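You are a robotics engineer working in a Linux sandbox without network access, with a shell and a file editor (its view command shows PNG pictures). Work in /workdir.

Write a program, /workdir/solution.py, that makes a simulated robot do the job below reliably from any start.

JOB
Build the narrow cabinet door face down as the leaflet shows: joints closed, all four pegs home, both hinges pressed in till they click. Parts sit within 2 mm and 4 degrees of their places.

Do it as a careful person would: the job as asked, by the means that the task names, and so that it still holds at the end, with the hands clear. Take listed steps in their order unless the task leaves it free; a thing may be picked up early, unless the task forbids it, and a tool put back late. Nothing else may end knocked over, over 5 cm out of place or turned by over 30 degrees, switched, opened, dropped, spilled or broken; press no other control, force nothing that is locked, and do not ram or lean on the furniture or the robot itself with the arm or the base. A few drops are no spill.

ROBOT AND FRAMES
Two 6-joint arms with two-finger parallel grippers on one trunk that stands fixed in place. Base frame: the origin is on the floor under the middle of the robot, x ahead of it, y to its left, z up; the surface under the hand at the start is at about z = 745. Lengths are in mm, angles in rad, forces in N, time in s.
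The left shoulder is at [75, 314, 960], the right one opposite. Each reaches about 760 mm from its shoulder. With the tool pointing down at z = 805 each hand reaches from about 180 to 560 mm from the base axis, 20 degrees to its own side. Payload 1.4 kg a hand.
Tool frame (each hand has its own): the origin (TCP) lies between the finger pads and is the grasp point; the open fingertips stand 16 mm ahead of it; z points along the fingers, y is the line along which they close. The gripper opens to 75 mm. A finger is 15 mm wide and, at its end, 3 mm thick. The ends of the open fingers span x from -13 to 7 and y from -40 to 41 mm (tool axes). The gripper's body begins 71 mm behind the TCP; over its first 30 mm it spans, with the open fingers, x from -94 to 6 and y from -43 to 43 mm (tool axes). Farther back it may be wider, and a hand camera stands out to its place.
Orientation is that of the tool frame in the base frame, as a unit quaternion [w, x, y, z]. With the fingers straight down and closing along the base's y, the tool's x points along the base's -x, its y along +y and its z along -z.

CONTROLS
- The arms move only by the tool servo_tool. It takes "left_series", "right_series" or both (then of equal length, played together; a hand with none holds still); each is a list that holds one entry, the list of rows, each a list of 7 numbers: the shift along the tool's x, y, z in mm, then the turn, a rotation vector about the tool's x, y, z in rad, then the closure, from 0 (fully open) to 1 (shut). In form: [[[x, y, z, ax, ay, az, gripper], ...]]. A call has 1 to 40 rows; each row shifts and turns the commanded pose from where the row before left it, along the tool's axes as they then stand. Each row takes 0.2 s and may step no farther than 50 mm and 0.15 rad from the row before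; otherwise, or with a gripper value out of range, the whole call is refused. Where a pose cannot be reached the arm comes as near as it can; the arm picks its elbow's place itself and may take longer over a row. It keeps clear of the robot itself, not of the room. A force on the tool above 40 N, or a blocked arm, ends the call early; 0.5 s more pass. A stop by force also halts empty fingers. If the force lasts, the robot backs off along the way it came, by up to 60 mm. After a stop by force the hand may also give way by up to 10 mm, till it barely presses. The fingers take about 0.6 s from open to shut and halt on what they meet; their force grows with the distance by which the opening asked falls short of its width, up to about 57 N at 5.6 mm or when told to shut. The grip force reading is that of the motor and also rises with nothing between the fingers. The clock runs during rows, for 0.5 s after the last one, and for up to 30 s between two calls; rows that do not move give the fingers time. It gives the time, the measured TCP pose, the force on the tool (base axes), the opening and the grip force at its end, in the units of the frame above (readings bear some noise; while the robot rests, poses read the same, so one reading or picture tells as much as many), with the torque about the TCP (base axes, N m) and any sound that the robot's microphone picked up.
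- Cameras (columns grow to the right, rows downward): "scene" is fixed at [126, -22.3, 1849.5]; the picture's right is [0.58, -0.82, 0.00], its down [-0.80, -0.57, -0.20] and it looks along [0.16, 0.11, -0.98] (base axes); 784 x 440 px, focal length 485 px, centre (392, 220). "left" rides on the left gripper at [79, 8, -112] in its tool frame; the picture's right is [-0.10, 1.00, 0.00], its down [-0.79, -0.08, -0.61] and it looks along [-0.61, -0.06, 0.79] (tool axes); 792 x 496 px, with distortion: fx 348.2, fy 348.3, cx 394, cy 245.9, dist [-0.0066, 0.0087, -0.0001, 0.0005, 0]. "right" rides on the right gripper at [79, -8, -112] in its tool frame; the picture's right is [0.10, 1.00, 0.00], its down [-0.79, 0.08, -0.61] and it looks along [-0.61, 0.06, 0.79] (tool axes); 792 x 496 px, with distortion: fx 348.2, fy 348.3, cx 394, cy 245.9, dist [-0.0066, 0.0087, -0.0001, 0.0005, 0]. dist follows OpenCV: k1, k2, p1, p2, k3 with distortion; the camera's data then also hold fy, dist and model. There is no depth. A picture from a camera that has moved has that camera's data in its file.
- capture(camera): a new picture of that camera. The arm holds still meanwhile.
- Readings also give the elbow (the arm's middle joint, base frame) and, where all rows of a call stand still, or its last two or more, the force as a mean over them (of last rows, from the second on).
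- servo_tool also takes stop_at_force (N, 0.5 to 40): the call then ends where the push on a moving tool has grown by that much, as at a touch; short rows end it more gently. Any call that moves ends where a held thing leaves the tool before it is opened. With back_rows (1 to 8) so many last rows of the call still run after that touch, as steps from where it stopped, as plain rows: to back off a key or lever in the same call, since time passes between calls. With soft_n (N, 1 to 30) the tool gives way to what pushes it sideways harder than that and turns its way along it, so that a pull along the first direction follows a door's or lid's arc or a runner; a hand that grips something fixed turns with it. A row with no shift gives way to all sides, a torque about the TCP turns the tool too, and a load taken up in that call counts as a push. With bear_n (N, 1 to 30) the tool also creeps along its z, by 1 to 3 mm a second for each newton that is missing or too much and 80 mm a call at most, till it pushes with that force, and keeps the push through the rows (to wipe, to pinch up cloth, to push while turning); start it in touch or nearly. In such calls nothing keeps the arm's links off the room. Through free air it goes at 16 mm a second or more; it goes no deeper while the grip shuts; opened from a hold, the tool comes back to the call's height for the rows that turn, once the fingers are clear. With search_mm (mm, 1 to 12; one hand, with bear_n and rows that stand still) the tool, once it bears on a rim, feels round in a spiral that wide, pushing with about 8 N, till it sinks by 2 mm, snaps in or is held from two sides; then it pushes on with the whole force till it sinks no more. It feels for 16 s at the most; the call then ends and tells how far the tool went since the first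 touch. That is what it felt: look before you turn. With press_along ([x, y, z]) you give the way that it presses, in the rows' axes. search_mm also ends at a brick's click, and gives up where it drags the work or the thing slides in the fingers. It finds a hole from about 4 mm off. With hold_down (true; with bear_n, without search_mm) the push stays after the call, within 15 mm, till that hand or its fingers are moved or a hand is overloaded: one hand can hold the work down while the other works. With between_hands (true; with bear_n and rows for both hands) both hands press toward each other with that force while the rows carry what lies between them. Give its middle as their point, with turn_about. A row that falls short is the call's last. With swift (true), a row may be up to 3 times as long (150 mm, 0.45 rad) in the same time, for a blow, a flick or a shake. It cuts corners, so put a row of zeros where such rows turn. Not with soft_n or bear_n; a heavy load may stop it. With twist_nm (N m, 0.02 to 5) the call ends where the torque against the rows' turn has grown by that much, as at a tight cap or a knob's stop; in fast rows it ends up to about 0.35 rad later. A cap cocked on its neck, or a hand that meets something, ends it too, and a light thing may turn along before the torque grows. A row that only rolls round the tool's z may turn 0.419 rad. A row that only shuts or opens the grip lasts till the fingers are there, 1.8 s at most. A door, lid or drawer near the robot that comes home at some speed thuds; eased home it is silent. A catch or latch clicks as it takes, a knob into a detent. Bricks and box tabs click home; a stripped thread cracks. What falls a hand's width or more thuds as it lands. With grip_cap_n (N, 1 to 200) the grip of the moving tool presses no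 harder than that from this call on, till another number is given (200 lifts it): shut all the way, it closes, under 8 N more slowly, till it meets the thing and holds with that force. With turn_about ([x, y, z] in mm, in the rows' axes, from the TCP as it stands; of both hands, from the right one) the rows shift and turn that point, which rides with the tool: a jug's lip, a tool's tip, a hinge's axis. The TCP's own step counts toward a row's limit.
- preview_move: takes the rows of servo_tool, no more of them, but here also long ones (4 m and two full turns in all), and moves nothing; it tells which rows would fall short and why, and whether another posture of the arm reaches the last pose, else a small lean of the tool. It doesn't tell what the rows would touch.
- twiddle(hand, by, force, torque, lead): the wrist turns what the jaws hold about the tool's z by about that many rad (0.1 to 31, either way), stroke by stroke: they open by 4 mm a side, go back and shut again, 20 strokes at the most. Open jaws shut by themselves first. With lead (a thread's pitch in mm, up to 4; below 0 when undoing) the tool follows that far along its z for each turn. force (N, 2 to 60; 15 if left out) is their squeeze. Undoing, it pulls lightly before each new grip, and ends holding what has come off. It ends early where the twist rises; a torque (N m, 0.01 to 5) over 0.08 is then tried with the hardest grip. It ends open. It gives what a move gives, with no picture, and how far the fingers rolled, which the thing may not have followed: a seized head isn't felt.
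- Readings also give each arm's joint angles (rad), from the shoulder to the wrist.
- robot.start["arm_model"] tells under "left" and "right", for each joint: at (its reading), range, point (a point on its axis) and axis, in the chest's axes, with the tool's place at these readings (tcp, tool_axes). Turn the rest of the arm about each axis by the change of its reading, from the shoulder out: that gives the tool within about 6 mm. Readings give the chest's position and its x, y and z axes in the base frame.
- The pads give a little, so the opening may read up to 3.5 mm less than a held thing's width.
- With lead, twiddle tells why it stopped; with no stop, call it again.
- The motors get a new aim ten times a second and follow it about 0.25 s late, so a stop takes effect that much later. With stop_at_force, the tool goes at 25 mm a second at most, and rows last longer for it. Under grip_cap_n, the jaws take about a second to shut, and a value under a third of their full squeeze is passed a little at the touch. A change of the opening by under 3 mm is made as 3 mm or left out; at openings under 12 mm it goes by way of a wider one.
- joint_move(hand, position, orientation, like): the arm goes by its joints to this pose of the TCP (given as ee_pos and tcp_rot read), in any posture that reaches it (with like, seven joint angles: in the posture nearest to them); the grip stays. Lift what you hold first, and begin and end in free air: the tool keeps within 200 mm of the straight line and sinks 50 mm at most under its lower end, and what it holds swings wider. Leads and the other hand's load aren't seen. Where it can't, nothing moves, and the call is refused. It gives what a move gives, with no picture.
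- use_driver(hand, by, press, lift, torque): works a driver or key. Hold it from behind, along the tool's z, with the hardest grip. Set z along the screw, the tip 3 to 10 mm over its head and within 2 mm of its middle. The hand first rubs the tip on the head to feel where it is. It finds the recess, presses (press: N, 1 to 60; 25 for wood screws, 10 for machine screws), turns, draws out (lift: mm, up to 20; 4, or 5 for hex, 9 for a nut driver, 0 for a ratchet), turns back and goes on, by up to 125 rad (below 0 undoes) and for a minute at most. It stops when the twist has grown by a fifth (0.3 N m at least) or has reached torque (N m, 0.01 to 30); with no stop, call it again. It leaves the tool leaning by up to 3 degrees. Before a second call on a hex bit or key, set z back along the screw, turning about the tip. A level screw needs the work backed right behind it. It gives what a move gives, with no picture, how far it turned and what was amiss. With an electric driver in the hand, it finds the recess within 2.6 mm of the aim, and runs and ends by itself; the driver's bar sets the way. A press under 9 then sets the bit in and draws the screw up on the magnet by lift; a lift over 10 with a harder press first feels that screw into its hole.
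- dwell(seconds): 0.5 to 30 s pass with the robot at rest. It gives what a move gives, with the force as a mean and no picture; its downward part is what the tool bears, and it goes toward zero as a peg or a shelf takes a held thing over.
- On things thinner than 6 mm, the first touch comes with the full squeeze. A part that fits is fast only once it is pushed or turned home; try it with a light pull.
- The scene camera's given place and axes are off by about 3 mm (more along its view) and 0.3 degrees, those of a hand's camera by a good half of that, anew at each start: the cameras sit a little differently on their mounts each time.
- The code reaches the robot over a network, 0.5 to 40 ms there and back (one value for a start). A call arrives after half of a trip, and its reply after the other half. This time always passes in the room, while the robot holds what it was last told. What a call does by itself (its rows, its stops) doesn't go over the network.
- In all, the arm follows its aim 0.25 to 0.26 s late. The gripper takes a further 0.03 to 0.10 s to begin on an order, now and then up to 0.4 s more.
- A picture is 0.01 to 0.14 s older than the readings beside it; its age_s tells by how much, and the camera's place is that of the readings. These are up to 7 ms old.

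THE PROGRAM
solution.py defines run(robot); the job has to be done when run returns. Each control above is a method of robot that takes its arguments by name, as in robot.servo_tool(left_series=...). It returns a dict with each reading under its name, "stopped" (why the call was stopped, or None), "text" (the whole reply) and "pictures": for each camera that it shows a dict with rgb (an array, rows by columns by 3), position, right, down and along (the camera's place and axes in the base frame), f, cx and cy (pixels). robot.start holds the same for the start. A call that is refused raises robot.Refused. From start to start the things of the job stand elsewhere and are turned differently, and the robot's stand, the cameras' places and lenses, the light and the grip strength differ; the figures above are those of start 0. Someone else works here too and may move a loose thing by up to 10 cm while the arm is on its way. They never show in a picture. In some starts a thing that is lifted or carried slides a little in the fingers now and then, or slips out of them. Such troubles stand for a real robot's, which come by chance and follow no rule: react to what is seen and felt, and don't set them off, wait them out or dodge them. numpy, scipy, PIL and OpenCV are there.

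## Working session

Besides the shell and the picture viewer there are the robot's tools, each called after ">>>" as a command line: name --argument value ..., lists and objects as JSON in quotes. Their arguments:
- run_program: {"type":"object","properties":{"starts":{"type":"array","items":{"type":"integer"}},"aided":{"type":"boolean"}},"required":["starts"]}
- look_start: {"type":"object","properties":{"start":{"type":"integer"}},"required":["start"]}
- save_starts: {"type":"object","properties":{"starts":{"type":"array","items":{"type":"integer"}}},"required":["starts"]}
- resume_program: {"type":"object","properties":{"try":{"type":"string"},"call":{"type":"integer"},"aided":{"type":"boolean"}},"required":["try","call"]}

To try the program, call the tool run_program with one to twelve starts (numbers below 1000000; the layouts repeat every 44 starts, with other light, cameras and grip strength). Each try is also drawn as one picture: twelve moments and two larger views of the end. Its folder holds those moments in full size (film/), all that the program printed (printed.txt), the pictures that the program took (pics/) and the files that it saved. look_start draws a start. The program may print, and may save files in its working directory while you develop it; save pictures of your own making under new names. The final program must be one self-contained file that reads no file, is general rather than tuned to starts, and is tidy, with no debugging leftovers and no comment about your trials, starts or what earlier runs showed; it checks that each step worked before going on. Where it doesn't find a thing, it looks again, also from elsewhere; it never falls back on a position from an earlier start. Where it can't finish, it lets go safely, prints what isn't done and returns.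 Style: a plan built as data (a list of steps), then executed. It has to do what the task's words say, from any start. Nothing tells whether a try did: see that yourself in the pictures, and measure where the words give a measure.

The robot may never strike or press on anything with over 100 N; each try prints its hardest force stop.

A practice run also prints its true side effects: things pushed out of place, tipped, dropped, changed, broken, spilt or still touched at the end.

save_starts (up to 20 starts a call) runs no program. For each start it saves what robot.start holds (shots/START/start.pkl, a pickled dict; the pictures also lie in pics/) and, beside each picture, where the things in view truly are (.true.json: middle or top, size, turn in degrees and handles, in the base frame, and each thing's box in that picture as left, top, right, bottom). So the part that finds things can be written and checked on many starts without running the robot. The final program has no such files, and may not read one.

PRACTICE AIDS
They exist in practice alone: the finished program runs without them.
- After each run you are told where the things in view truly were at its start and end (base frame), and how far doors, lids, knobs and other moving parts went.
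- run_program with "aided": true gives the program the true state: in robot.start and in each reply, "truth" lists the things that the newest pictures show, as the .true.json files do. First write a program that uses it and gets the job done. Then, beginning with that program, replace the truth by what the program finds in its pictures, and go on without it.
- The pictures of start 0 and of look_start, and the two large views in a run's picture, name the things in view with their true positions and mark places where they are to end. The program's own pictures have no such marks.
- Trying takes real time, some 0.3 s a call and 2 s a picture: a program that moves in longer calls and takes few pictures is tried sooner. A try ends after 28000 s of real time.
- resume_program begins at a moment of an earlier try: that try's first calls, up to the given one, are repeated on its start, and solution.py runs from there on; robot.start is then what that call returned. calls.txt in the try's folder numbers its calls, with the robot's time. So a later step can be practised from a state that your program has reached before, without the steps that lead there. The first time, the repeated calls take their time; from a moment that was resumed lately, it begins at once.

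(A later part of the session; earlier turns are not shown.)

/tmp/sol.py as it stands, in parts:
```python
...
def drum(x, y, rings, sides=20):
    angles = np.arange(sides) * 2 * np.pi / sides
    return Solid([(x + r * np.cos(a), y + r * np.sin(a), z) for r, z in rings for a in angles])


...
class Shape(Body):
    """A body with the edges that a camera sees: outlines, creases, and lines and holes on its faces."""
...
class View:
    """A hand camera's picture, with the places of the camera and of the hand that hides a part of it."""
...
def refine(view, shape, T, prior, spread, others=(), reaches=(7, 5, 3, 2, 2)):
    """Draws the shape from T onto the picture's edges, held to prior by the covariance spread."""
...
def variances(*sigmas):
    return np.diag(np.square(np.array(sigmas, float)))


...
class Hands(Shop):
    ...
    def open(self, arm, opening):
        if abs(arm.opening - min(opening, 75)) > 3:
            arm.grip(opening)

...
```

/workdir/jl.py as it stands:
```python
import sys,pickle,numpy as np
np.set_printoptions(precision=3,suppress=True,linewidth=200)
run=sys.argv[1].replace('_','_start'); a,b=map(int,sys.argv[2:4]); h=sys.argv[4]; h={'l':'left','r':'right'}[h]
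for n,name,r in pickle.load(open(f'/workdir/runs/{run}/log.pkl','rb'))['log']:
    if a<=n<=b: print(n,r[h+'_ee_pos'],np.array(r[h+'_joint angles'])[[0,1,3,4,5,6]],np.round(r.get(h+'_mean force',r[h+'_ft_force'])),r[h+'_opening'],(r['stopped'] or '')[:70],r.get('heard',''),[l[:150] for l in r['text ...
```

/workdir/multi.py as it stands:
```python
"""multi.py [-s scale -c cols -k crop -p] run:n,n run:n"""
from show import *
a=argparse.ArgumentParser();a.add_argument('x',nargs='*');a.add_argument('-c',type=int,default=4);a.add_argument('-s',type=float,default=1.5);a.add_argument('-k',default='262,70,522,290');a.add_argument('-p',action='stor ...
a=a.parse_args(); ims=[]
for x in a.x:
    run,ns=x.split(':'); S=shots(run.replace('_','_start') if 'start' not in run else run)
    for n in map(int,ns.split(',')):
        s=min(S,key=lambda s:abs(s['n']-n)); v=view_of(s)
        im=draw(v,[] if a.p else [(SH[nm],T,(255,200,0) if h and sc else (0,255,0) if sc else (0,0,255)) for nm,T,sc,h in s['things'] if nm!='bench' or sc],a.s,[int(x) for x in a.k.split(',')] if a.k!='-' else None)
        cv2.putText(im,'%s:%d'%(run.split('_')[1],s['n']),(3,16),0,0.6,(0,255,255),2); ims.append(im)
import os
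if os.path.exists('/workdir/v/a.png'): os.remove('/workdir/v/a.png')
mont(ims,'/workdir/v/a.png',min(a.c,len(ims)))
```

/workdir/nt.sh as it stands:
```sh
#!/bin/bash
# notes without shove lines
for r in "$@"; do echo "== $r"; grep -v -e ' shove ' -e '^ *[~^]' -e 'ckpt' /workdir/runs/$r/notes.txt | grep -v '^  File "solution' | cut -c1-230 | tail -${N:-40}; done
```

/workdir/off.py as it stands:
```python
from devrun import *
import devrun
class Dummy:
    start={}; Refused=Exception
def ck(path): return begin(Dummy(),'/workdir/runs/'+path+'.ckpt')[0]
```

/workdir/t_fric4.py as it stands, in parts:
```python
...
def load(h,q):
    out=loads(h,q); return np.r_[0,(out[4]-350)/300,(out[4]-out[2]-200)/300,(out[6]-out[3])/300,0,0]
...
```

```bash
cd /workdir; N=62 ./nt.sh 032_start9 | cut -c1-200; N=32 ./nt.sh 032_start30 | cut -c1-200
```

```text
== 032_start9
[559] TRUTH boredsti [467, 111, 763] y-1 t0; plainsti [363, 110, 763] y180 t0; walnupeg [376, -14, 775] y-79 t0; walnupeg [456, 235, 775] y214 t0; walnupeg [453, -13, 775] y-79 t0; walnupeg [375, 235,
[559] STEP near left peg 2 inf
[559] push left 70 [ 0.26  0.   -0.97] [-15.33   0.    20.8 ]
[587] door pla [-99.6  -0.8   0. ] -180.0; peg [-93.1 122.3  12.1] -134.1; stile [ 5.1 -0.5  0.1]
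[587] TRUTH boredsti [467, 111, 763] y0 t0; plainsti [367, 111, 763] y180 t0; doorrai [418, 235, 763] y0 t0; doorrai [416, -13, 763] y180 t0; doorpan [418, 112, 760] y0 t0;
[587] fetch peg left 0.74 True [-93.06 122.27  12.1 ] 0.24 grip [-0.41 -1.55 40.02] [ 0.  0. -1.]
[600] took peg left True 6.30 [ 1.09  0.48  0.34  0.07 -0.36  0.24]
[611] pressed 7 [ 1.92 -5.28  8.92 -0.01 -0.01  0.  ] [-1.39  1.6  39.72]
[621] pressed 13 [ 1.81 -5.4   8.96 -0.01 -0.01 -0.  ] [-1.35  1.61 39.72]
[630] pressed 19 [ 1.68 -5.44  8.79 -0.01 -0.01  0.  ] [-1.35  1.61 39.73]
[643] pressed 26 [ 1.66 -6.27  8.2  -0.01 -0.01  0.  ] [-1.36  1.61 39.72]
[646] left True [ 1.66 -4.82  7.67  0.   -0.   -0.  ]
[646] TRUTH boredsti [467, 102, 763] y0 t0; plainsti [366, 101, 763] y180 t0; walnupeg [377, -23, 775] y-79 t0; walnupeg [456, 226, 775] y214 t0; walnupeg [454, -22, 775] y-79 t0; walnupeg [379, 225, 
[646] STEP near left peg 3 inf
[646] push left 70 [ 0.26  0.   -0.97] [-15.33   0.    20.8 ]
[666] door pla [-100.    -0.7    0. ] 180.0; peg [-90.6 127.1  10.7] -135.0; stile [ 6.1 -9.6  0.1]
[666] TRUTH boredsti [467, 102, 763] y0 t0; plainsti [367, 102, 763] y180 t0; doorrai [418, 226, 763] y0 t0; doorrai [416, -22, 763] y180 t0; doorpan [418, 103, 760] y0 t0;
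[666] fetch peg left 0.74 True [-90.64 127.12  10.73] 0.03 grip [-0.41 -1.55 40.02] [ 0.  0. -1.]
[677] took peg left True 6.60 [ 1.14  0.02  0.29 -0.11 -0.38  0.09]
[687] pressed 7 [ 1.63 -4.67  8.06 -0.01 -0.01  0.  ] [-1.85  1.3  39.77]
[697] pressed 13 [ 1.62 -4.52  7.3  -0.01 -0.01 -0.01] [-1.68  1.16 39.79]
[707] pressed 19 [ 1.76 -4.74  7.66 -0.01 -0.    0.  ] [-1.51  0.97 39.81]
[717] pressed 26 [ 1.76 -4.46  6.75 -0.01 -0.01  0.  ] [-1.53  0.85 39.51]
[720] left True [ 1.57 -3.35  6.35  0.    0.   -0.  ]
[720] TRUTH boredsti [467, 96, 763] y0 t0; plainsti [366, 94, 763] y180 t0; walnupeg [377, -30, 775] y-79 t0; walnupeg [456, 220, 775] y214 t0; walnupeg [454, -28, 775] y-79 t0; walnupeg [379, 218, 77
[720] STEP near left peg 4 inf
[720] push left 70 [ 0.26  0.   -0.97] [-15.33   0.    20.8 ]
[740] door pla [-99.9  -1.1   0. ] -180.0; peg [-90.7 125.2   9.4] -135.0; stile [  6.  -15.9   0.1]
[740] TRUTH boredsti [467, 95, 763] y0 t0; plainsti [367, 95, 763] y180 t0; doorrai [418, 219, 763] y0 t0; doorrai [416, -29, 763] y180 t0; doorpan [418, 97, 760] y0 t0;
[740] fetch peg left 0.74 True [-90.69 125.21   9.4 ] 0.03 grip [-0.41 -1.55 40.02] [ 0.  0. -1.]
[748] took peg left True 6.60 [-0.33 -0.49 -0.69 -0.31  0.09 -0.06]
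[759] pressed 7 [ 1.5  -2.29  5.89 -0.01 -0.01  0.  ] [-1.96 -0.63 40.7 ]
[771] pressed 13 [ 1.66 -2.65  5.29  0.02  0.   -0.01] [-1.45 -0.48 41.08]
[782] pressed 19 [ 1.48 -3.13  5.61 -0.01 -0.01  0.  ] [-1.63 -0.05 41.12]
[793] pressed 26 [-6.27 10.14 12.94  0.47  0.27 -0.  ] [-17.14   0.45  30.99]
[796] left True [-0.05 -0.02 12.93  0.   -0.    0.  ]
[796] TRUTH boredsti [467, 95, 763] y0 t0; plainsti [367, 95, 763] y180 t0; walnupeg [378, -30, 775] y-79 t0; walnupeg [456, 219, 775] y214 t0; walnupeg [454, -29, 775] y-79 t0; walnupeg [380, 219, 77
[796] STEP near left peg 5 inf
[796] push left 70 [ 0.26  0.   -0.97] [-15.33   0.    20.8 ]
[810] SETBACK the left arm was stopped: stopped in row 3 (left hand): the arm was blocked (hand on something outside); the commanded pose is now the measured one
[813] STEP near left peg 6 inf
[813] push left 70 [ 0.26  0.   -0.97] [-15.33   0.    20.8 ]
[834] door pla [-99.9  -0.7   0. ] -180.0; peg [-88.6 122.6  16. ] -134.9; stile [  6.1 -16.6   0.1]
[834] TRUTH boredsti [467, 95, 763] y0 t0; plainsti [367, 95, 763] y180 t0; doorrai [418, 219, 763] y0 t0; doorrai [416, -29, 763] y180 t0; doorpan [418, 97, 760] y0 t0;
[834] fetch peg left 0.74 True [-88.57 122.64  16.02] 0.05 grip [-0.8  -1.39 40.02] [ 0.  0. -1.]
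[839] SETBACK the peg is not where it was
[841] find peg True
[843] STEP near left peg 7 inf
[843] push left 70 [ 0.34  0.   -0.94] [-15.16   0.    20.99]
[862] door pla [-99.9  -0.5   0. ] 180.0; peg [-88.1 123.8  16. ] -135.0; stile [  6.3 -16.2   0.1]
[862] TRUTH boredsti [467, 95, 763] y0 t0; plainsti [367, 95, 763] y180 t0; doorrai [418, 219, 763] y0 t0; doorrai [416, -29, 763] y180 t0; doorpan [418, 97, 760] y0 t0;
[862] fetch peg left 0.74 True [-88.14 123.78  16.  ] 0.07 grip [ 1.6  -0.   40.02] [ 0.  0. -1.]
[865] SETBACK the peg is not where it was
[867] find peg True
[869] STEP near left peg 8 inf
[869] push left 70 [ 0.34  0.   -0.94] [-15.16   0.    20.99]
[899] door pla [-99.8  -0.5   0. ] 180.0; peg [-88.  123.1  16. ] -134.9; stile [  6.2 -16.1   0.1]
[899] TRUTH boredsti [468, 95, 763] y0 t0; plainsti [368, 95, 763] y180 t0; doorrai [419, 219, 763] y0 t0; doorrai [417, -29, 763] y180 t0; doorpan [418, 96, 760] y0 t0;
[899] fetch peg left 0.90 True [-88.02 123.1   15.97] 0.07 grip [ 0.8  -1.39 40.02] [ 0.  0. -1.]
[902] SETBACK the peg is not where it was
[904] find peg True
[908] END ['near left peg', 'left hinge', 'right hinge', 'panel centred'] time 1465.60 cpu 160.04
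== 032_start30
[499] push left 70 [ 0.26  0.   -0.97] [-15.33   0.    20.8 ]
[524] door pla [-100.1    1.2    0. ] 179.9; stile [5.6 5.3 0.1]
[524] TRUTH boredsti [456, 151, 763] y0 t0; plainsti [356, 152, 763] y180 t0; doorrai [406, 276, 763] y0 t0; doorrai [406, 28, 763] y180 t0; doorpan [406, 150, 760] y0 t0;
[524] PASSED plain stile
[524] STEP near right peg 3 inf
[524] fetch peg left 0.94 True [ -5.27 229.74  -0.09] 0.05 grip [-2.68  1.55 40.  ] [ 0.15 -0.09 -0.98]
[533] took peg left True 6.60 [ 0.55 -0.62  1.   -0.39  0.02  0.06]
[535] hold left [ 2.9   0.05 39.12] [ -2.3   -9.42 -31.38]
[561] over [-0.38 -0.36 -0.18  0.    0.01  0.01] [ 2.77  0.17 39.15] [0.58 0.34 0.61]
[562] stooped [-0.36 -0.38 11.12 -0.   -0.    0.02] [ 1.11 -0.27 -0.62]
[567] touch [-0.32 -0.54  5.59 -0.   -0.   -0.  ] [ 2.77  0.17 39.15]
[577] pressed 7 [-0.65  0.15 -0.74 -0.    0.    0.  ] [ 2.77  0.17 39.15]
[580] left True [ 0.02  0.02  0.4  -0.    0.   -0.  ]
[580] TRUTH boredsti [456, 151, 763] y0 t0; plainsti [356, 152, 763] y180 t0; walnupeg [444, 27, 775] y-56 t0; walnupeg [444, 275, 775] y227 t0; walnupeg [279, 84, 758] y-78 t90; walnupeg [368, 28, 77
[580] PASSED near right peg
[580] STEP near left peg 1 inf
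[580] SETBACK no grip takes the peg to its place
[582] STEP near left peg 2 inf
[582] SETBACK no grip takes the peg to its place
[584] STEP near left peg 3 inf
[584] SETBACK no grip takes the peg to its place
[586] STEP near left peg 4 inf
[586] SETBACK no grip takes the peg to its place
[588] STEP near left peg 5 inf
[588] SETBACK no grip takes the peg to its place
[590] STEP near left peg 6 inf
[590] SETBACK no grip takes the peg to its place
[592] STEP near left peg 7 inf
[592] SETBACK no grip takes the peg to its place
[594] STEP near left peg 8 inf
[594] SETBACK no grip takes the peg to its place
[598] END ['near left peg', 'left hinge', 'right hinge', 'panel centred'] time 942.90 cpu 134.38
```

```bash
cd /workdir; grep -v -e ' shove ' -e ckpt runs/032_start9/notes.txt | awk -F'[][]' '$2>=490 && $2<=559' | cut -c1-330; echo; grep -v -e ' shove ' -e ckpt runs/032_start30/notes.txt | awk -F'[][]' '$2>=395 && $2<=500' | cut -c1-250
```

```text
[494] pressed 7 [-0.09 -0.53 -0.3  -0.   -0.    0.  ] [-0.09 -0.8  40.02]
[497] left True [ 0.    0.01  0.45 -0.    0.   -0.  ]
[497] TRUTH boredsti [467, 111, 763] y-1 t0; plainsti [365, 110, 763] y180 t0; walnupeg [376, -14, 775] y-79 t0; walnupeg [456, 235, 775] y215 t0; walnupeg [453, -13, 775] y-79 t0; walnupeg [463, 346, 772] y0 t0;
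[497] PASSED near right peg
[497] STEP near left peg 1 inf
[497] fetch peg left 0.78 True [ -4.56 234.6   -0.06] 0.01 grip [-0.41 -1.55 40.02] [ 0.  0. -1.]
[510] took peg left True 6.60 [-0.25 -0.53  0.5   0.2  -0.02  0.34]
[512] hold left [-1.4   0.29 39.48] [-0.22  0.03 74.11]
[521] over [ 0.27  0.27 -0.16  0.    0.    0.04] [-1.31  0.28 39.52] [0.59 0.46 0.6 ]
[523] stooped [ 2.86  0.08  8.49 -0.   -0.02  0.03] [ 0.12 -0.54 -3.41]
[525] touch [-0.06  0.05  8.85 -0.   -0.03  0.02] [-1.28  0.26 39.53]
[535] pressed 7 [-0.18 -0.    8.79  0.    0.   -0.  ] [-1.2   0.24 39.5 ]
[542] pressed 13 [-0.29  0.    8.69 -0.   -0.   -0.  ] [-1.2   0.24 39.5 ]
[549] pressed 19 [-0.41 -0.03  8.88 -0.   -0.   -0.01] [-1.2   0.24 39.5 ]
[556] pressed 26 [-0.43 -0.01  8.58  0.    0.   -0.  ] [-1.2   0.24 39.5 ]
[559] left True [-0.04 -0.01  8.94  0.   -0.   -0.  ]
[559] TRUTH boredsti [467, 111, 763] y-1 t0; plainsti [363, 110, 763] y180 t0; walnupeg [376, -14, 775] y-79 t0; walnupeg [456, 235, 775] y214 t0; walnupeg [453, -13, 775] y-79 t0; walnupeg [375, 235, 784] y225 t1;
[559] STEP near left peg 2 inf
[559] push left 70 [ 0.26  0.   -0.97] [-15.33   0.    20.8 ]

[396] stooped [ 1.69 -1.09 14.33 -0.01  0.02 -0.02] [ 2.4  -1.25 -3.23]
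[403] touch [ 0.72  0.46  6.78 -0.   -0.    0.  ] [ 1.86  0.59 38.78]
[412] pressed 7 [ 0.69  0.27 -0.76 -0.   -0.    0.  ] [ 1.86  0.59 38.78]
[415] left True [-0.01 -0.01 -0.52  0.   -0.   -0.  ]
[415] TRUTH boredsti [456, 146, 763] y0 t0; plainsti [356, 144, 763] y180 t0; walnupeg [444, 22, 775] y-46 t0; walnupeg [444, 270, 775] y225 t0; walnupeg [451, 426, 772] y0 t0; walnupeg [451, 381, 772] y0 t0;
[415] PASSED far right peg
[415] STEP near right peg 1 inf
[415] fetch peg left 0.95 True [ -6.01 280.85  -0.06] 0.05 grip [-2.68 -1.55 40.  ] [ 0.15  0.09 -0.98]
[423] took peg left True 6.60 [-0.33  1.09  0.03  0.07  0.16 -0.06]
[425] hold left [ 3.31  1.47 39.88] [  2.05 -10.08  28.69]
[430] over [-0.08  0.22 -0.18  0.01  0.   -0.  ] [ 3.3   1.36 39.88] [0.81 0.4  0.6 ]
[432] stooped [-1.1   1.13 15.27  0.01  0.   -0.  ] [-0.49 -0.66 -5.94]
[443] touch [ 0.46 -0.7  14.01  0.07  0.07  0.  ] [ 4.33  1.52 41.31]
[468] over [-51.16  43.75 -22.53   0.31   0.34  -0.03] [-2.01  1.54 38.07] [2.47 0.44 4.82]
[468] stooped [-51.43  43.77  -3.53   0.31   0.34  -0.03] [ 0.4  -0.75  0.27]
[468] SETBACK the left arm cannot reach that far
[478] STEP near right peg 2 inf
[478] fetch peg left 0.89 True [-170.54  -59.73   -0.06] 0.05 grip [-1.55 -0.41 40.02] [ 0.  0. -1.]
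[481] SETBACK the peg is not where it was
[483] find peg True
[485] confirm peg 0 0
[485] unconfirmed peg False 37.31
[487] confirm peg 0 0
[487] unconfirmed peg False 0.00
[491] confirm peg 0 0
[491] unconfirmed peg False 0.65
[497] confirm peg 0 0.08
[497] unconfirmed peg True 34.13
[499] confirm peg 0.13 0.13
[499] STEP plain stile 2 4.76
[499] push left 70 [ 0.26  0.   -0.97] [-15.33   0.    20.8 ]
```

```bash
cd /workdir; python3 show.py 032_30 -l 420 470 2>&1 | cut -c1-200 | tail -12; python3 jl.py 032_30 442 468 l | cut -c1-200
```

```text
Traceback (most recent call last):
  File "/workdir/show.py", line 13, in <module>
    a=a.parse_args(); S=shots(a.run)
                        ~~~~~^^^^^^^
  File "/workdir/show.py", line 7, in shots
    def shots(run): return pickle.load(open(f'/workdir/runs/{run}/log.pkl','rb'))['shots']
                                       ~~~~^^^^^^^^^^^^^^^^^^^^^^^^^^^^^^^^^^^^^
FileNotFoundError: [Errno 2] No such file or directory: '/workdir/runs/032_30/log.pkl'
442 [366.4, 30.5, 813.3] [ 0.71   0.71   1.522  0.789  1.527 -0.07 ] [-0. -0.  0.] 6.6   []
444 [366.1, 30.5, 817.2] [ 0.712  0.7    1.522  0.794  1.525 -0.07 ] [ 0. -0. -1.] 6.6   []
445 [367.7, 31.0, 818.0] [ 0.712  0.78   1.386  0.932  1.536 -0.072] [-2.  2. -0.] 6.6   []
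446 [371.8, 28.5, 821.3] [ 0.71   0.771  1.384  0.92   1.539 -0.068] [ 0. -0. -0.] 6.6   []
447 [368.2, 27.0, 821.1] [ 0.712  0.773  1.382  0.929  1.522 -0.065] [-1.  1. -0.] 6.6   []
448 [369.8, 29.7, 820.5] [ 0.71   0.775  1.382  0.93   1.538 -0.063] [-2.  1. -0.] 6.6   []
449 [368.3, 27.4, 818.0] [ 0.712  0.782  1.381  0.927  1.524 -0.063] [-1.  1.  0.] 6.6   []
450 [370.6, 27.9, 820.5] [ 0.712  0.777  1.382  0.923  1.536 -0.054] [ 0. -0. -1.] 6.6   []
451 [369.9, 29.7, 821.5] [ 0.71   0.773  1.381  0.932  1.539 -0.061] [ 0. -0. -1.] 6.6   []
453 [387.6, 14.2, 820.1] [ 0.726  1.216  0.606  1.494  1.576 -0.066] [-1.  1.  3.] 6.6   []
454 [404.6, -4.7, 808.1] [ 0.728  1.328  0.405  1.508  1.562 -0.066] [-1.  2.  4.] 6.9   []
455 [405.3, -5.2, 808.2] [ 0.728  1.346  0.372  1.525  1.56  -0.077] [-2.  2.  4.] 6.9   []
456 [405.4, -5.8, 806.4] [ 0.728  1.321  0.426  1.489  1.56  -0.07 ] [0. 2. 5.] 6.9   []
457 [406.0, -6.5, 806.4] [ 0.728  1.337  0.391  1.506  1.56  -0.066] [-0.  2.  4.] 6.9   []
458 [405.6, -6.3, 805.9] [ 0.728  1.34   0.387  1.508  1.56  -0.065] [-0.  2.  4.] 6.9   []
459 [405.7, -6.5, 806.3] [ 0.728  1.332  0.403  1.499  1.56  -0.065] [-0.  2.  4.] 6.9   []
461 [406.3, -7.1, 806.4] [ 0.728  1.351  0.363  1.518  1.56  -0.063] [-1.  2.  4.] 6.9   []
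462 [406.0, -7.1, 805.2] [ 0.728  1.321  0.431  1.478  1.56  -0.063] [0. 1. 5.] 6.9   []
463 [414.7, -18.3, 796.0] [ 0.73   1.339  0.415  1.421  1.55  -0.056] [-0.  1.  0.] 6.9   []
464 [416.1, -14.8, 795.8] [ 0.73   1.365  0.37   1.452  1.566 -0.072] [-1.  1. -0.] 6.9   []
465 [413.7, -13.7, 791.3] [ 0.73   1.33   0.454  1.407  1.564 -0.072] [ 0. -1.  0.] 6.9   []
466 [418.4, -16.9, 797.0] [ 0.73   1.342  0.405  1.422  1.564 -0.082] [-0.  0.  0.] 6.9   []
467 [418.9, -17.2, 797.5] [ 0.73   1.363  0.361  1.447  1.569 -0.079] [-0.  1. -0.] 6.9   []
```

```bash
cd /workdir; rm -f v/a.png; python3 show.py 032_start30 -l 420 470 2>&1 | cut -c1-220 | tail -12; python3 multi.py 032_30:430,443,452,460 -s 2 -c 4 -k 300,200,500,420; grep -e ' shove ' runs/032_start30/notes.txt | awk -F'[][]' '$2>=430 && $2<=443' | cut -c1-150
```

```text
420 l peg:0.49 ben:0.77
423 l ben:0.75
425 l *peg:0.42 ben:0.66
427 l bor:0.89 pla:0.95 *peg:-
430 l bor:0.90 pla:0.98 *peg:0.37
443 l bor:0.69 pla:0.98 *peg:0.50
452 l bor:0.81 pla:0.93 *peg:0.57
460 l *peg:-
468 l bor:0.77 *peg:-
[432] shove 6.27 0.00 [-1.1  1.1 -6.3  7.6  1.3  2. ] [0. 0. 0.] [-0.49 -0.66 -5.94]
[433] shove 6.57 0.00 [-1.   1.4 -6.6  5.8  3.9 -0.4] [-0.16  0.17  0.  ] [-0.23 -0.04 -3.18]
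[434] shove 6.61 0.00 [  1.2  -2.6  -6.6 -10.7  -3.2  -4.2] [-0.31  0.39  0.  ] [ 0.96 -1.03 -0.88]
[435] shove 6.57 0.00 [-0.8  0.3 -6.6  0.5  2.8 -2.6] [-0.14 -0.    0.  ] [ 0.8  -0.96 -0.42]
[436] shove 6.62 1.00 [-1.5  0.7 -6.6  2.6  6.3  2.9] [-0.07 -0.    0.  ] [-0.27  0.41 -5.02]
[437] shove 6.69 1.00 [-1.8  0.8 -6.7  2.1  6.4  4. ] [-0.3   0.11  0.  ] [ 0.55 -1.1  -2.28]
[438] shove 6.69 1.00 [ 0.4  0.3 -6.7 -0.6 -0.4  2.6] [-0.56  0.22  0.  ] [ 0.92 -1.34 -1.05]
[439] shove 5.95 2.35 [ 0.3 -0.5 -5.9 -2.  -2.5  0.8] [-0.28  0.11  0.  ] [-0.09  0.41 -4.89]
[440] shove 6.92 4.17 [ 0.  -0.2 -6.9 -0.4 -0.9  0.9] [-0.14  0.06  0.  ] [-0.03  0.29 -8.8 ]
```

View /workdir/v/a.png

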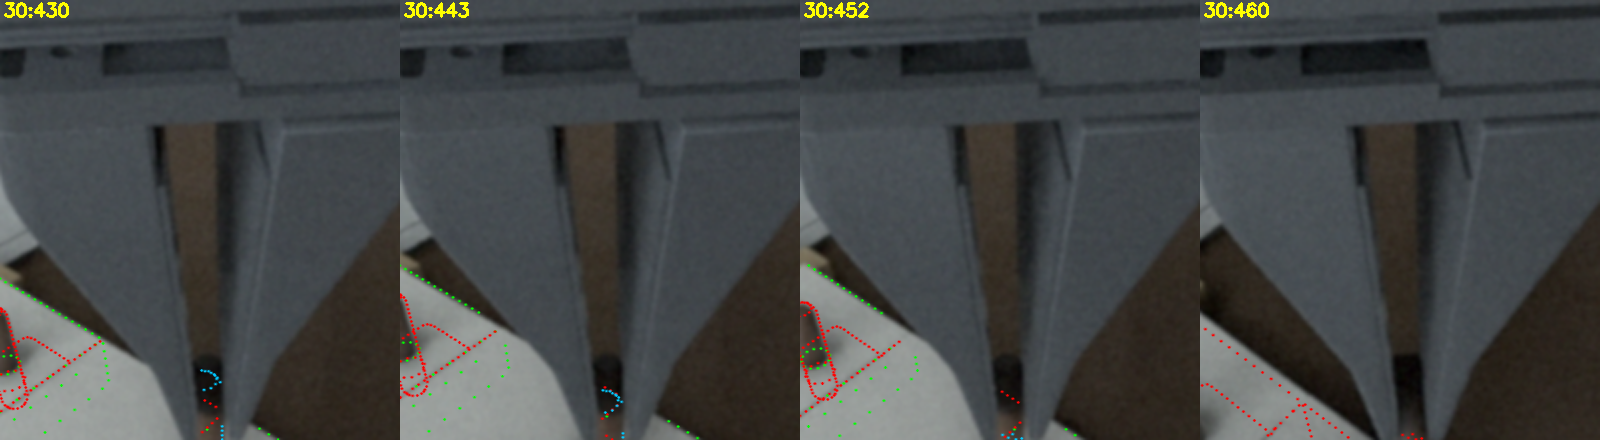

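```bash
cd /workdir; rm -f v/a.png v/b.png; python3 multi.py 032_30:425,430,443,452 -s 4 -c 4 -k 350,365,450,496; cp v/a.png v/b.png; python3 multi.py 032_30:425,430,443,452 -s 4 -c 4 -k 350,365,450,496 -p; python3 -c "
import cv2,numpy as np
a=cv2.imread('v/a.png');b=cv2.imread('v/b.png');cv2.imwrite('v/a.png',np.vstack([b,np.clip(255*(a/255.)**0.6,0,255).astype('uint8')]))"
```

```text
(no output)
```

View /workdir/v/a.png

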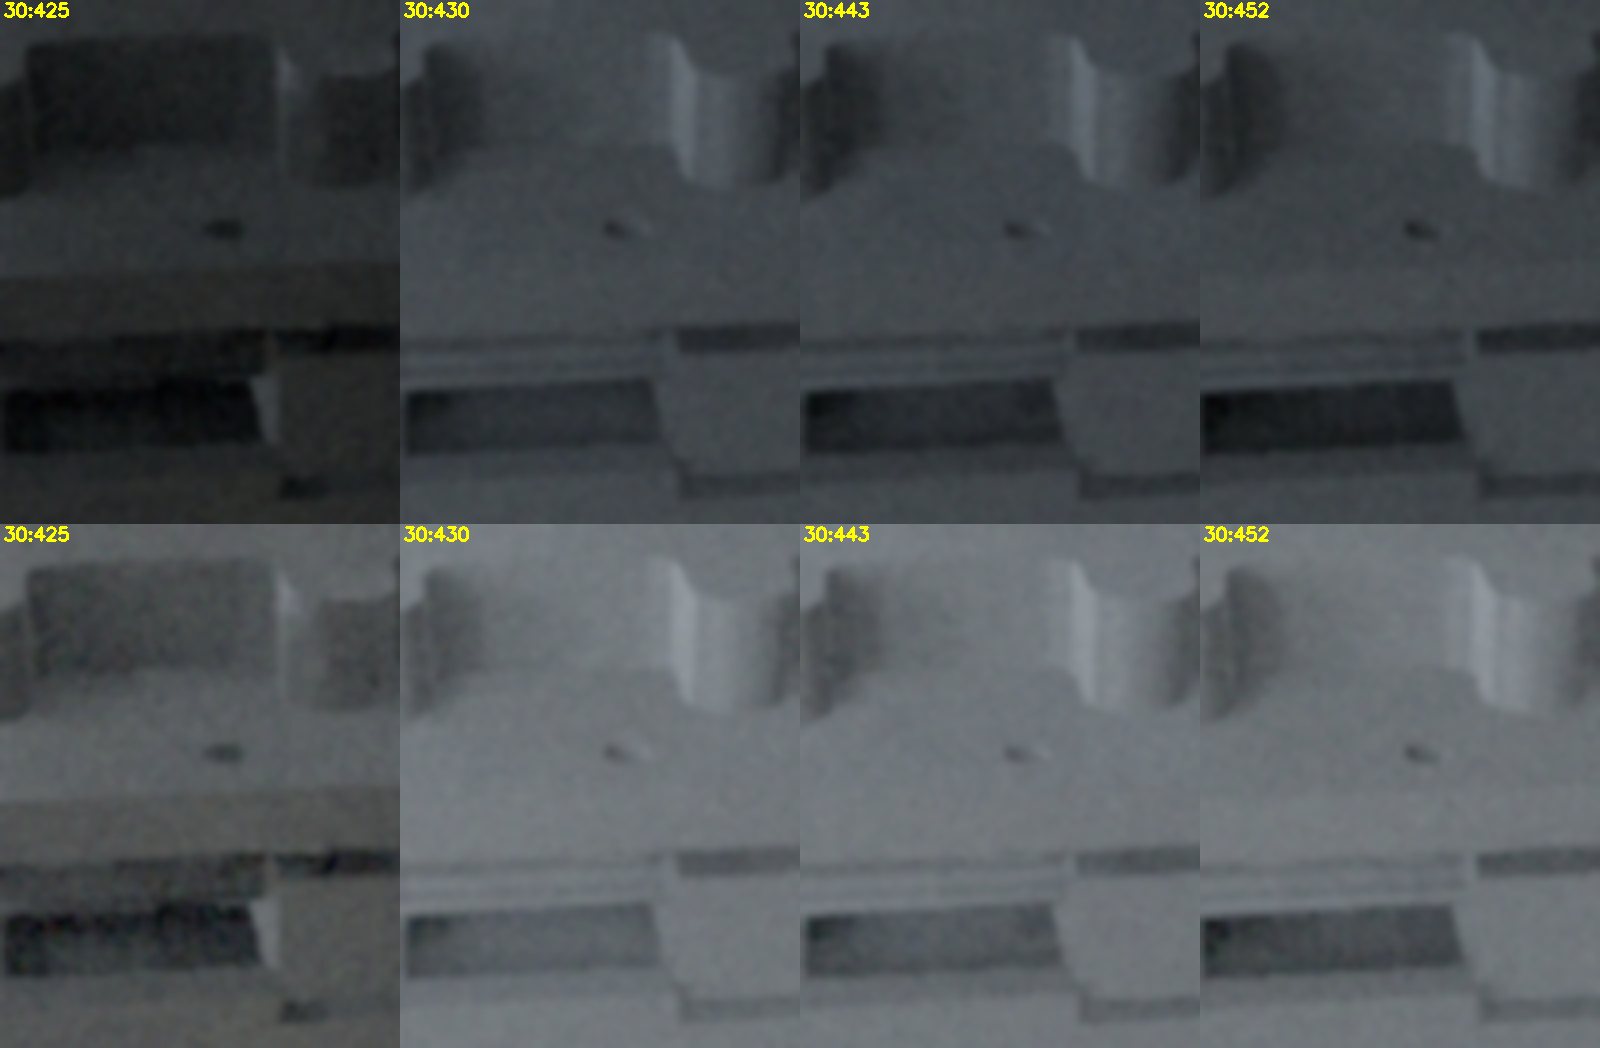

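```bash
cd /workdir; cat > two.sh <<'EOF'
#!/bin/bash
# overlay above, brightened plain below
rm -f v/a.png v/b.png; python3 multi.py "$@"; cp v/a.png v/b.png; python3 multi.py "$@" -p; python3 -c "
import cv2,numpy as np
a=cv2.imread('v/a.png');b=cv2.imread('v/b.png');cv2.imwrite('v/a.png',np.vstack([b,np.clip(255*(a/255.)**0.6,0,255).astype('uint8')]))"
EOF
chmod +x two.sh; ./two.sh 032_30:423,425,427,430,443,452 -s 3 -c 6 -k 355,130,440,255
```

```text
(no output)
```

View /workdir/v/a.png

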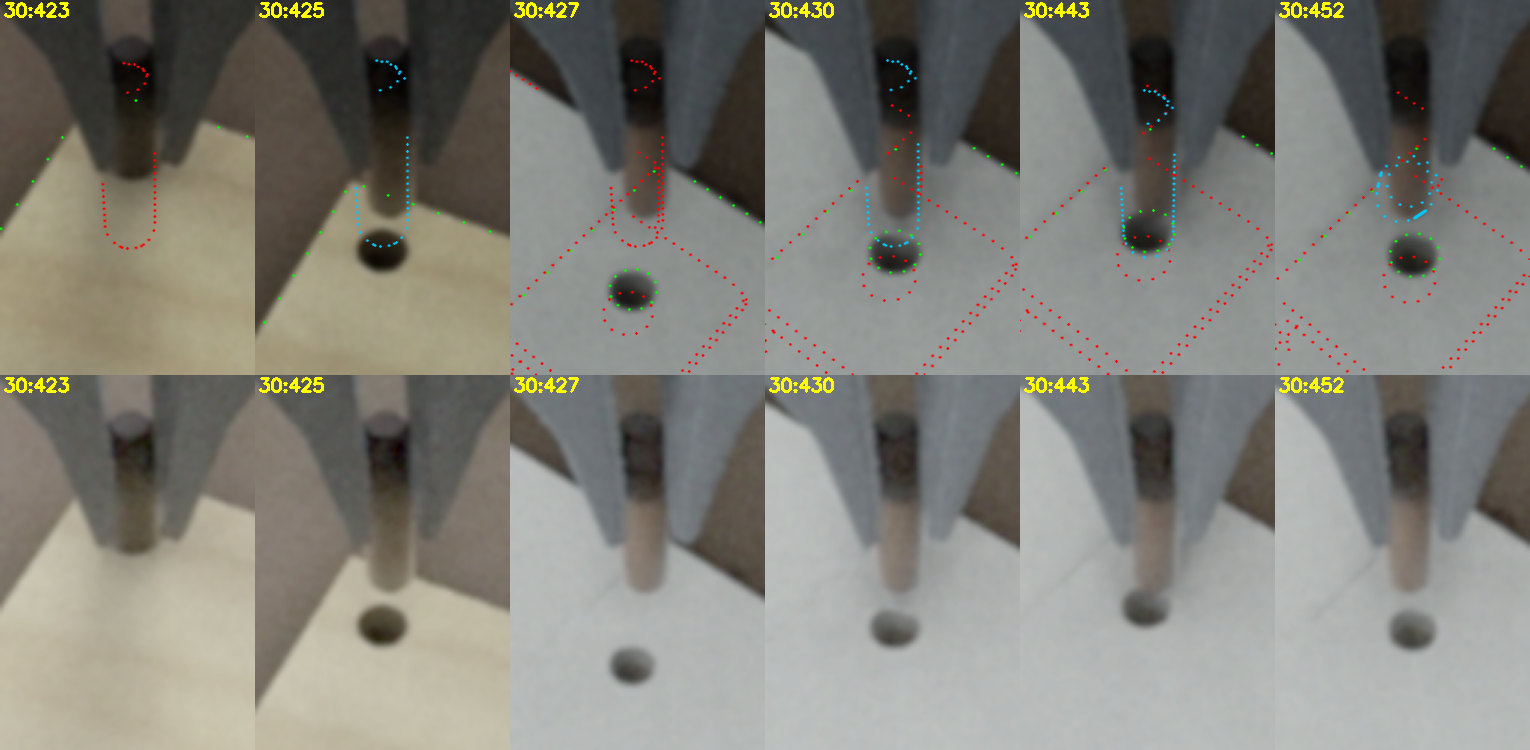

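```bash
cd /workdir; python3 show.py 032_start30 -l 300 424 2>&1 | cut -c1-220 | tail -22; grep -e ' hold ' -e 'took peg' runs/032_*/notes.txt | cut -c1-150 | head -40;  ./two.sh 032_30:418,420,383,385,388,390 -s 2 -c 6 -k 330,70,460,255
```

```text
314 l hin:0.49 peg:0.72 ben:0.89
320 l hin:0.54 ben:0.65
322 l hin:0.58 *peg:0.77 ben:0.71
324 l bor:0.65 pla:0.78 *peg:0.52
333 l pla:0.76 *peg:0.61
338 l *peg:-
350 l pla:0.83 *peg:-
353 l bor:0.64 pla:0.81 peg:0.81
356 l bor:0.78 pla:0.66 hin:0.49 peg:0.79 ben:0.89
358 l bor:0.69 hin:0.48 peg:0.78 ben:0.86
364 l bor:0.76 hin:0.56 ben:0.79
366 l bor:0.74 hin:0.53 *peg:0.71 ben:0.69
368 l bor:0.80 *peg:0.62
377 l bor:0.86 *peg:0.49
385 l bor:0.83 *peg:0.59
393 l bor:0.83 *peg:0.60
403 l bor:0.88 *peg:-
412 l bor:0.87 *peg:-
415 l bor:0.88 peg:0.82
418 l peg:0.52 ben:0.75
420 l peg:0.49 ben:0.77
423 l ben:0.75
runs/032_start0/notes.txt:[338] took peg left True 6.60 [ 1.51 -0.74  0.14 -0.42 -0.39 -0.09]
runs/032_start0/notes.txt:[340] hold left [ 1.34  0.01 40.69] [ 0.36 -9.41 -0.26]
runs/032_start0/notes.txt:[382] took peg left True 6.40 [ 0.83  0.15 -0.05  0.27  0.05 -0.13]
runs/032_start0/notes.txt:[384] hold left [14.18  0.64 37.29] [-12.33 -28.23 -44.19]
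runs/032_start0/notes.txt:[449] took peg left True 6.60 [ 0.36 -0.1   0.63 -0.03  0.08 -0.09]
runs/032_start0/notes.txt:[451] hold left [ 8.56 -0.56 38.34] [  7.55 -18.92  44.13]
runs/032_start0/notes.txt:[493] took peg left True 6.70 [ 0.15 -0.31 -0.55 -0.32  0.04 -0.09]
runs/032_start0/notes.txt:[495] hold left [-2.4   0.3  40.53] [  0.25   0.13 -75.28]
runs/032_start0/notes.txt:[533] hold left [16.74  0.1  59.63] [  0.37 -15.93  -0.62]
runs/032_start0/notes.txt:[626] hold left [19.32  0.79 59.06] [ -0.76 -20.26  -0.76]
runs/032_start0/notes.txt:[719] hold right [24.92  0.55 56.36] [ 22.67 -23.29  86.41]
runs/032_start30/notes.txt:[320] took peg left True 6.60 [ 0.74 -0.24  0.12  0.35 -0.    0.02]
runs/032_start30/notes.txt:[322] hold left [-3.14 -0.14 39.89] [-0.4  -0.3  58.67]
runs/032_start30/notes.txt:[364] took peg left True 6.60 [ 0.51  0.6   0.66  0.4  -0.   -0.03]
runs/032_start30/notes.txt:[366] hold left [ 1.98  0.55 38.67] [-0.73 -9.99 -1.26]
runs/032_start30/notes.txt:[423] took peg left True 6.60 [-0.33  1.09  0.03  0.07  0.16 -0.06]
runs/032_start30/notes.txt:[425] hold left [ 3.31  1.47 39.88] [  2.05 -10.08  28.69]
runs/032_start30/notes.txt:[533] took peg left True 6.60 [ 0.55 -0.62  1.   -0.39  0.02  0.06]
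runs/032_start30/notes.txt:[535] hold left [ 2.9   0.05 39.12] [ -2.3   -9.42 -31.38]
runs/032_start38/notes.txt:[468] took peg left True 6.50 [-0.16 -0.46  1.07 -0.32 -0.04 -0.33]
runs/032_start38/notes.txt:[470] hold left [ 8.36 -0.16 38.11] [ -7.69 -18.62 -44.68]
runs/032_start38/notes.txt:[599] took peg left True 6.70 [ 0.68 -0.59  0.6   0.09  0.06 -0.11]
runs/032_start38/notes.txt:[618] took peg left True 6.50 [ 0.1  -0.95  0.98 -0.03 -0.02 -0.33]
runs/032_start38/notes.txt:[652] took peg right True 6.50 [ 0.19  0.65 -0.67  0.01  0.12 -0.07]
runs/032_start38/notes.txt:[654] hold right [ 3.65 -0.3  40.69] [ 10.2   -5.48 119.35]
runs/032_start38/notes.txt:[751] took peg left True 6.30 [-0.03 -0.45  0.84 -0.16  0.09 -0.17]
runs/032_start38/notes.txt:[753] hold left [17.93  0.42 35.4 ] [ 15.87 -37.96  42.84]
runs/032_start38/notes.txt:[822] took peg right True 6.50 [ 0.75 -0.66  0.12 -0.19 -0.45 -0.09]
runs/032_start38/notes.txt:[824] hold right [-1.82  0.17 40.47] [ -0.     0.5  -43.94]
runs/032_start9/notes.txt:[351] took peg left True 6.60 [-0.56  0.55  0.56  0.13 -0.06  0.22]
runs/032_start9/notes.txt:[353] hold left [-1.73  0.59 39.48] [-0.16  0.24 59.2 ]
runs/032_start9/notes.txt:[390] took peg left True 6.60 [-0.84  0.81 -0.46  0.15  0.25  0.14]
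runs/032_start9/notes.txt:[392] hold left [ 4.78 -0.07 40.13] [ 2.3  -9.38 29.44]
runs/032_start9/notes.txt:[447] took peg left True 6.60 [-0.37 -0.91  0.85 -0.22 -0.04  0.14]
runs/032_start9/notes.txt:[449] hold left [-1.85 -0.45 39.2 ] [ -0.05   0.48 -45.53]
runs/032_start9/notes.txt:[510] took peg left True 6.60 [-0.25 -0.53  0.5   0.2  -0.02  0.34]
runs/032_start9/notes.txt:[512] hold left [-1.4   0.29 39.48] [-0.22  0.03 74.11]
runs/032_start9/notes.txt:[600] took peg left True 6.30 [ 1.09  0.48  0.34  0.07 -0.36  0.24]
runs/032_start9/notes.txt:[677] took peg left True 6.60 [ 1.14  0.02  0.29 -0.11 -0.38  0.09]
runs/032_start9/notes.txt:[748] took peg left True 6.60 [-0.33 -0.49 -0.69 -0.31  0.09 -0.06]
```

View /workdir/v/a.png

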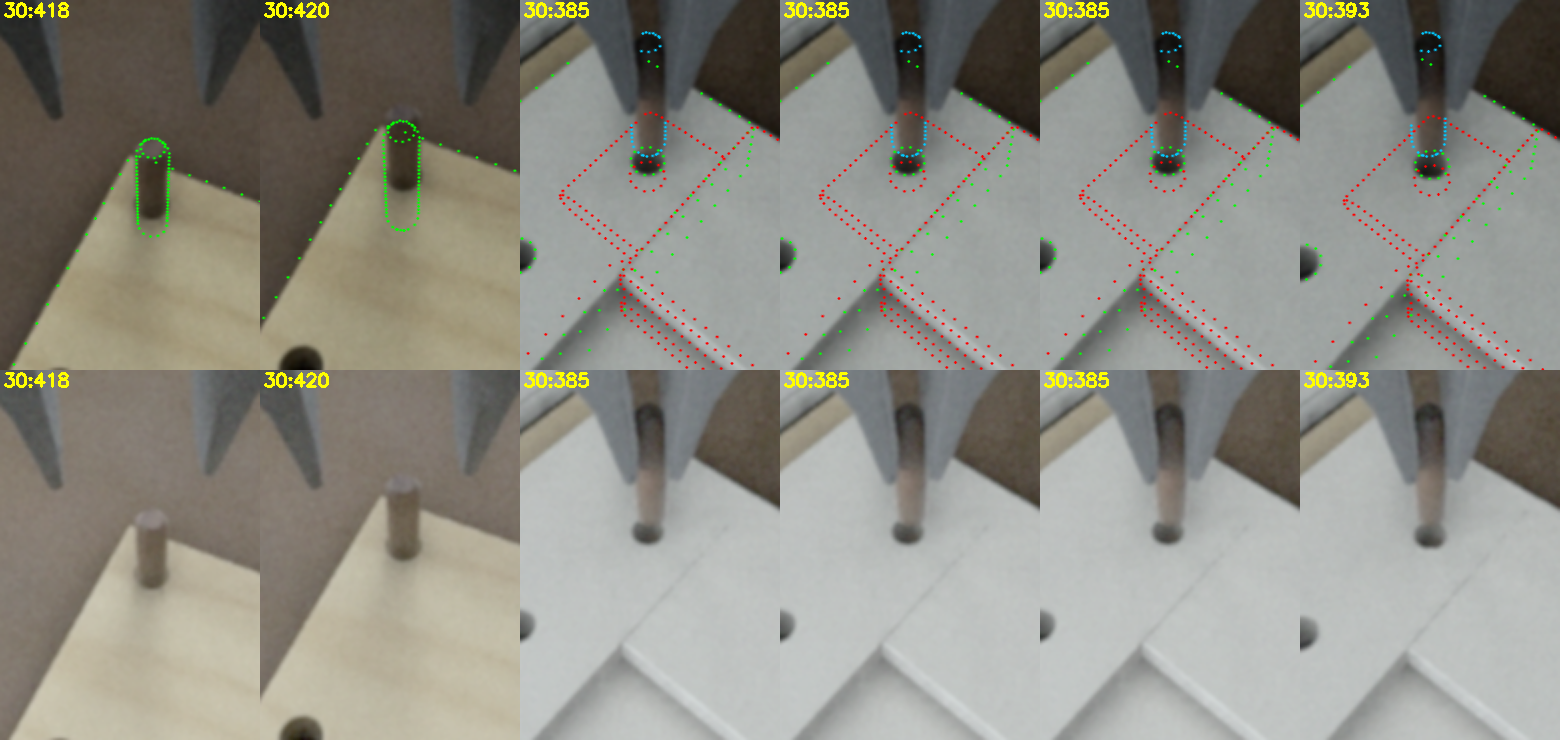

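```bash
cd /workdir; sed -n 1,12p show.py; cat > t_peg.py <<'EOF'
import sys,pickle,glob
from off import *
def view_of(s):
    p=dict(s['pic']); p['rgb']=cv2.imdecode(p['rgb'],1); v=View(p,s['opening']); v.camera=s['camera']; v.tool=s['tool']; return v
SH={'bored stile':BORED_STILE,'plain stile':PLAIN_STILE,'panel':PANEL,'rail':RAIL,'hinge':HINGE,'peg':PEG,'bench':BENCH}
def peg(r,c=1.2,h=2,top=2.9): return Shape([drum(0,0,[(r-c,0),(r,h),(r,36-h),(r-c,36)],12)],[(0,0,36,top)] if top else [],step=1.5,bright=False)
def cases(pat):
    for run in sorted(glob.glob(pat)):
        for s in pickle.load(open(run+'/log.pkl','rb'))['shots']:
            for name,T,score,held in s['things']:
                if name=='peg' and score and score>0.5:
                    B=[t[1] for t in s['things'] if t[0]=='bench'][0]
                    scr=[(B,FITTINGS.solids)]+[(t[1],SH[t[0]].solids+(SH[t[0]].blots if held else [])) for t in s['things'] if 'stile' in t[0]]+[(B,BENCH.blots)]*held
                    yield run,s,T,held,scr
if __name__=='__main__':
    M_=[peg(4),peg(3.8),peg(3.6),peg(3.4),peg(3.7,.8,1.2),peg(3.7,.5,.8),peg(3.7,top=0),peg(3.7,top=2.5)]
    R={}
    for run,s,T,held,scr in cases('runs/03[02]_*'):
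        v=view_of(s); R.setdefault((run,held),[]).append([refine(v,m,T,T,variances(.7,.7,.7,.02,.02,.001),scr,(3,2,2)).score for m in M_])
    for k,r in R.items(): print(k,len(r),np.mean(r,0))
EOF
python3 t_peg.py
```

```text
"""show.py run n1 n2 ... [-s scale] [-c cols] [-k crop] [-p plain]: overlays of logged views"""
import sys,pickle,argparse
sys.path.insert(0,'/workdir/src')
from p9_job import *
from dev import draw,mont
SH={'bored stile':BORED_STILE,'plain stile':PLAIN_STILE,'panel':PANEL,'rail':RAIL,'hinge':HINGE,'peg':PEG,'bench':BENCH}
def shots(run): return pickle.load(open(f'/workdir/runs/{run}/log.pkl','rb'))['shots']
def view_of(s):
    p=dict(s['pic']); p['rgb']=cv2.imdecode(p['rgb'],1) if p['rgb'].ndim<3 else p['rgb']
    v=View(p,s['opening']); v.camera,v.tool,v.arm,v.q,v.effort=s['camera'],s['tool'],s['arm'],s['q'],s.get('effort'); v.seen={}; v.load=[]; return v
if __name__=='__main__':
    a=argparse.ArgumentParser();a.add_argument('run');a.add_argument('n',nargs='*',type=int);a.add_argument('-c',type=int,default=2);a.add_argument('-s',type=float,default=1);a.add_argument('-k');a.add_argument('-p',action='store_true');a.add_argument('-l',nargs=2,type=int)
('runs/030_start22', False) 11 [0.72 0.77 0.73 0.63 0.73 0.72 0.81 0.75]
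('runs/030_start22', True) 18 [0.58 0.71 0.72 0.68 0.58 0.52 0.5  0.78]
('runs/032_start0', False) 12 [0.75 0.81 0.76 0.61 0.8  0.79 0.91 0.82]
('runs/032_start0', True) 17 [0.67 0.76 0.79 0.7  0.77 0.74 0.77 0.79]
('runs/032_start30', False) 10 [0.71 0.77 0.73 0.58 0.75 0.75 0.87 0.77]
('runs/032_start30', True) 11 [0.57 0.67 0.69 0.69 0.67 0.64 0.62 0.7 ]
('runs/032_start38', False) 18 [0.68 0.66 0.62 0.55 0.64 0.63 0.72 0.66]
('runs/032_start38', True) 30 [0.66 0.71 0.73 0.63 0.71 0.69 0.73 0.75]
('runs/032_start9', False) 17 [0.71 0.78 0.76 0.65 0.77 0.77 0.86 0.8 ]
('runs/032_start9', True) 29 [0.59 0.63 0.66 0.62 0.62 0.59 0.44 0.72]
```

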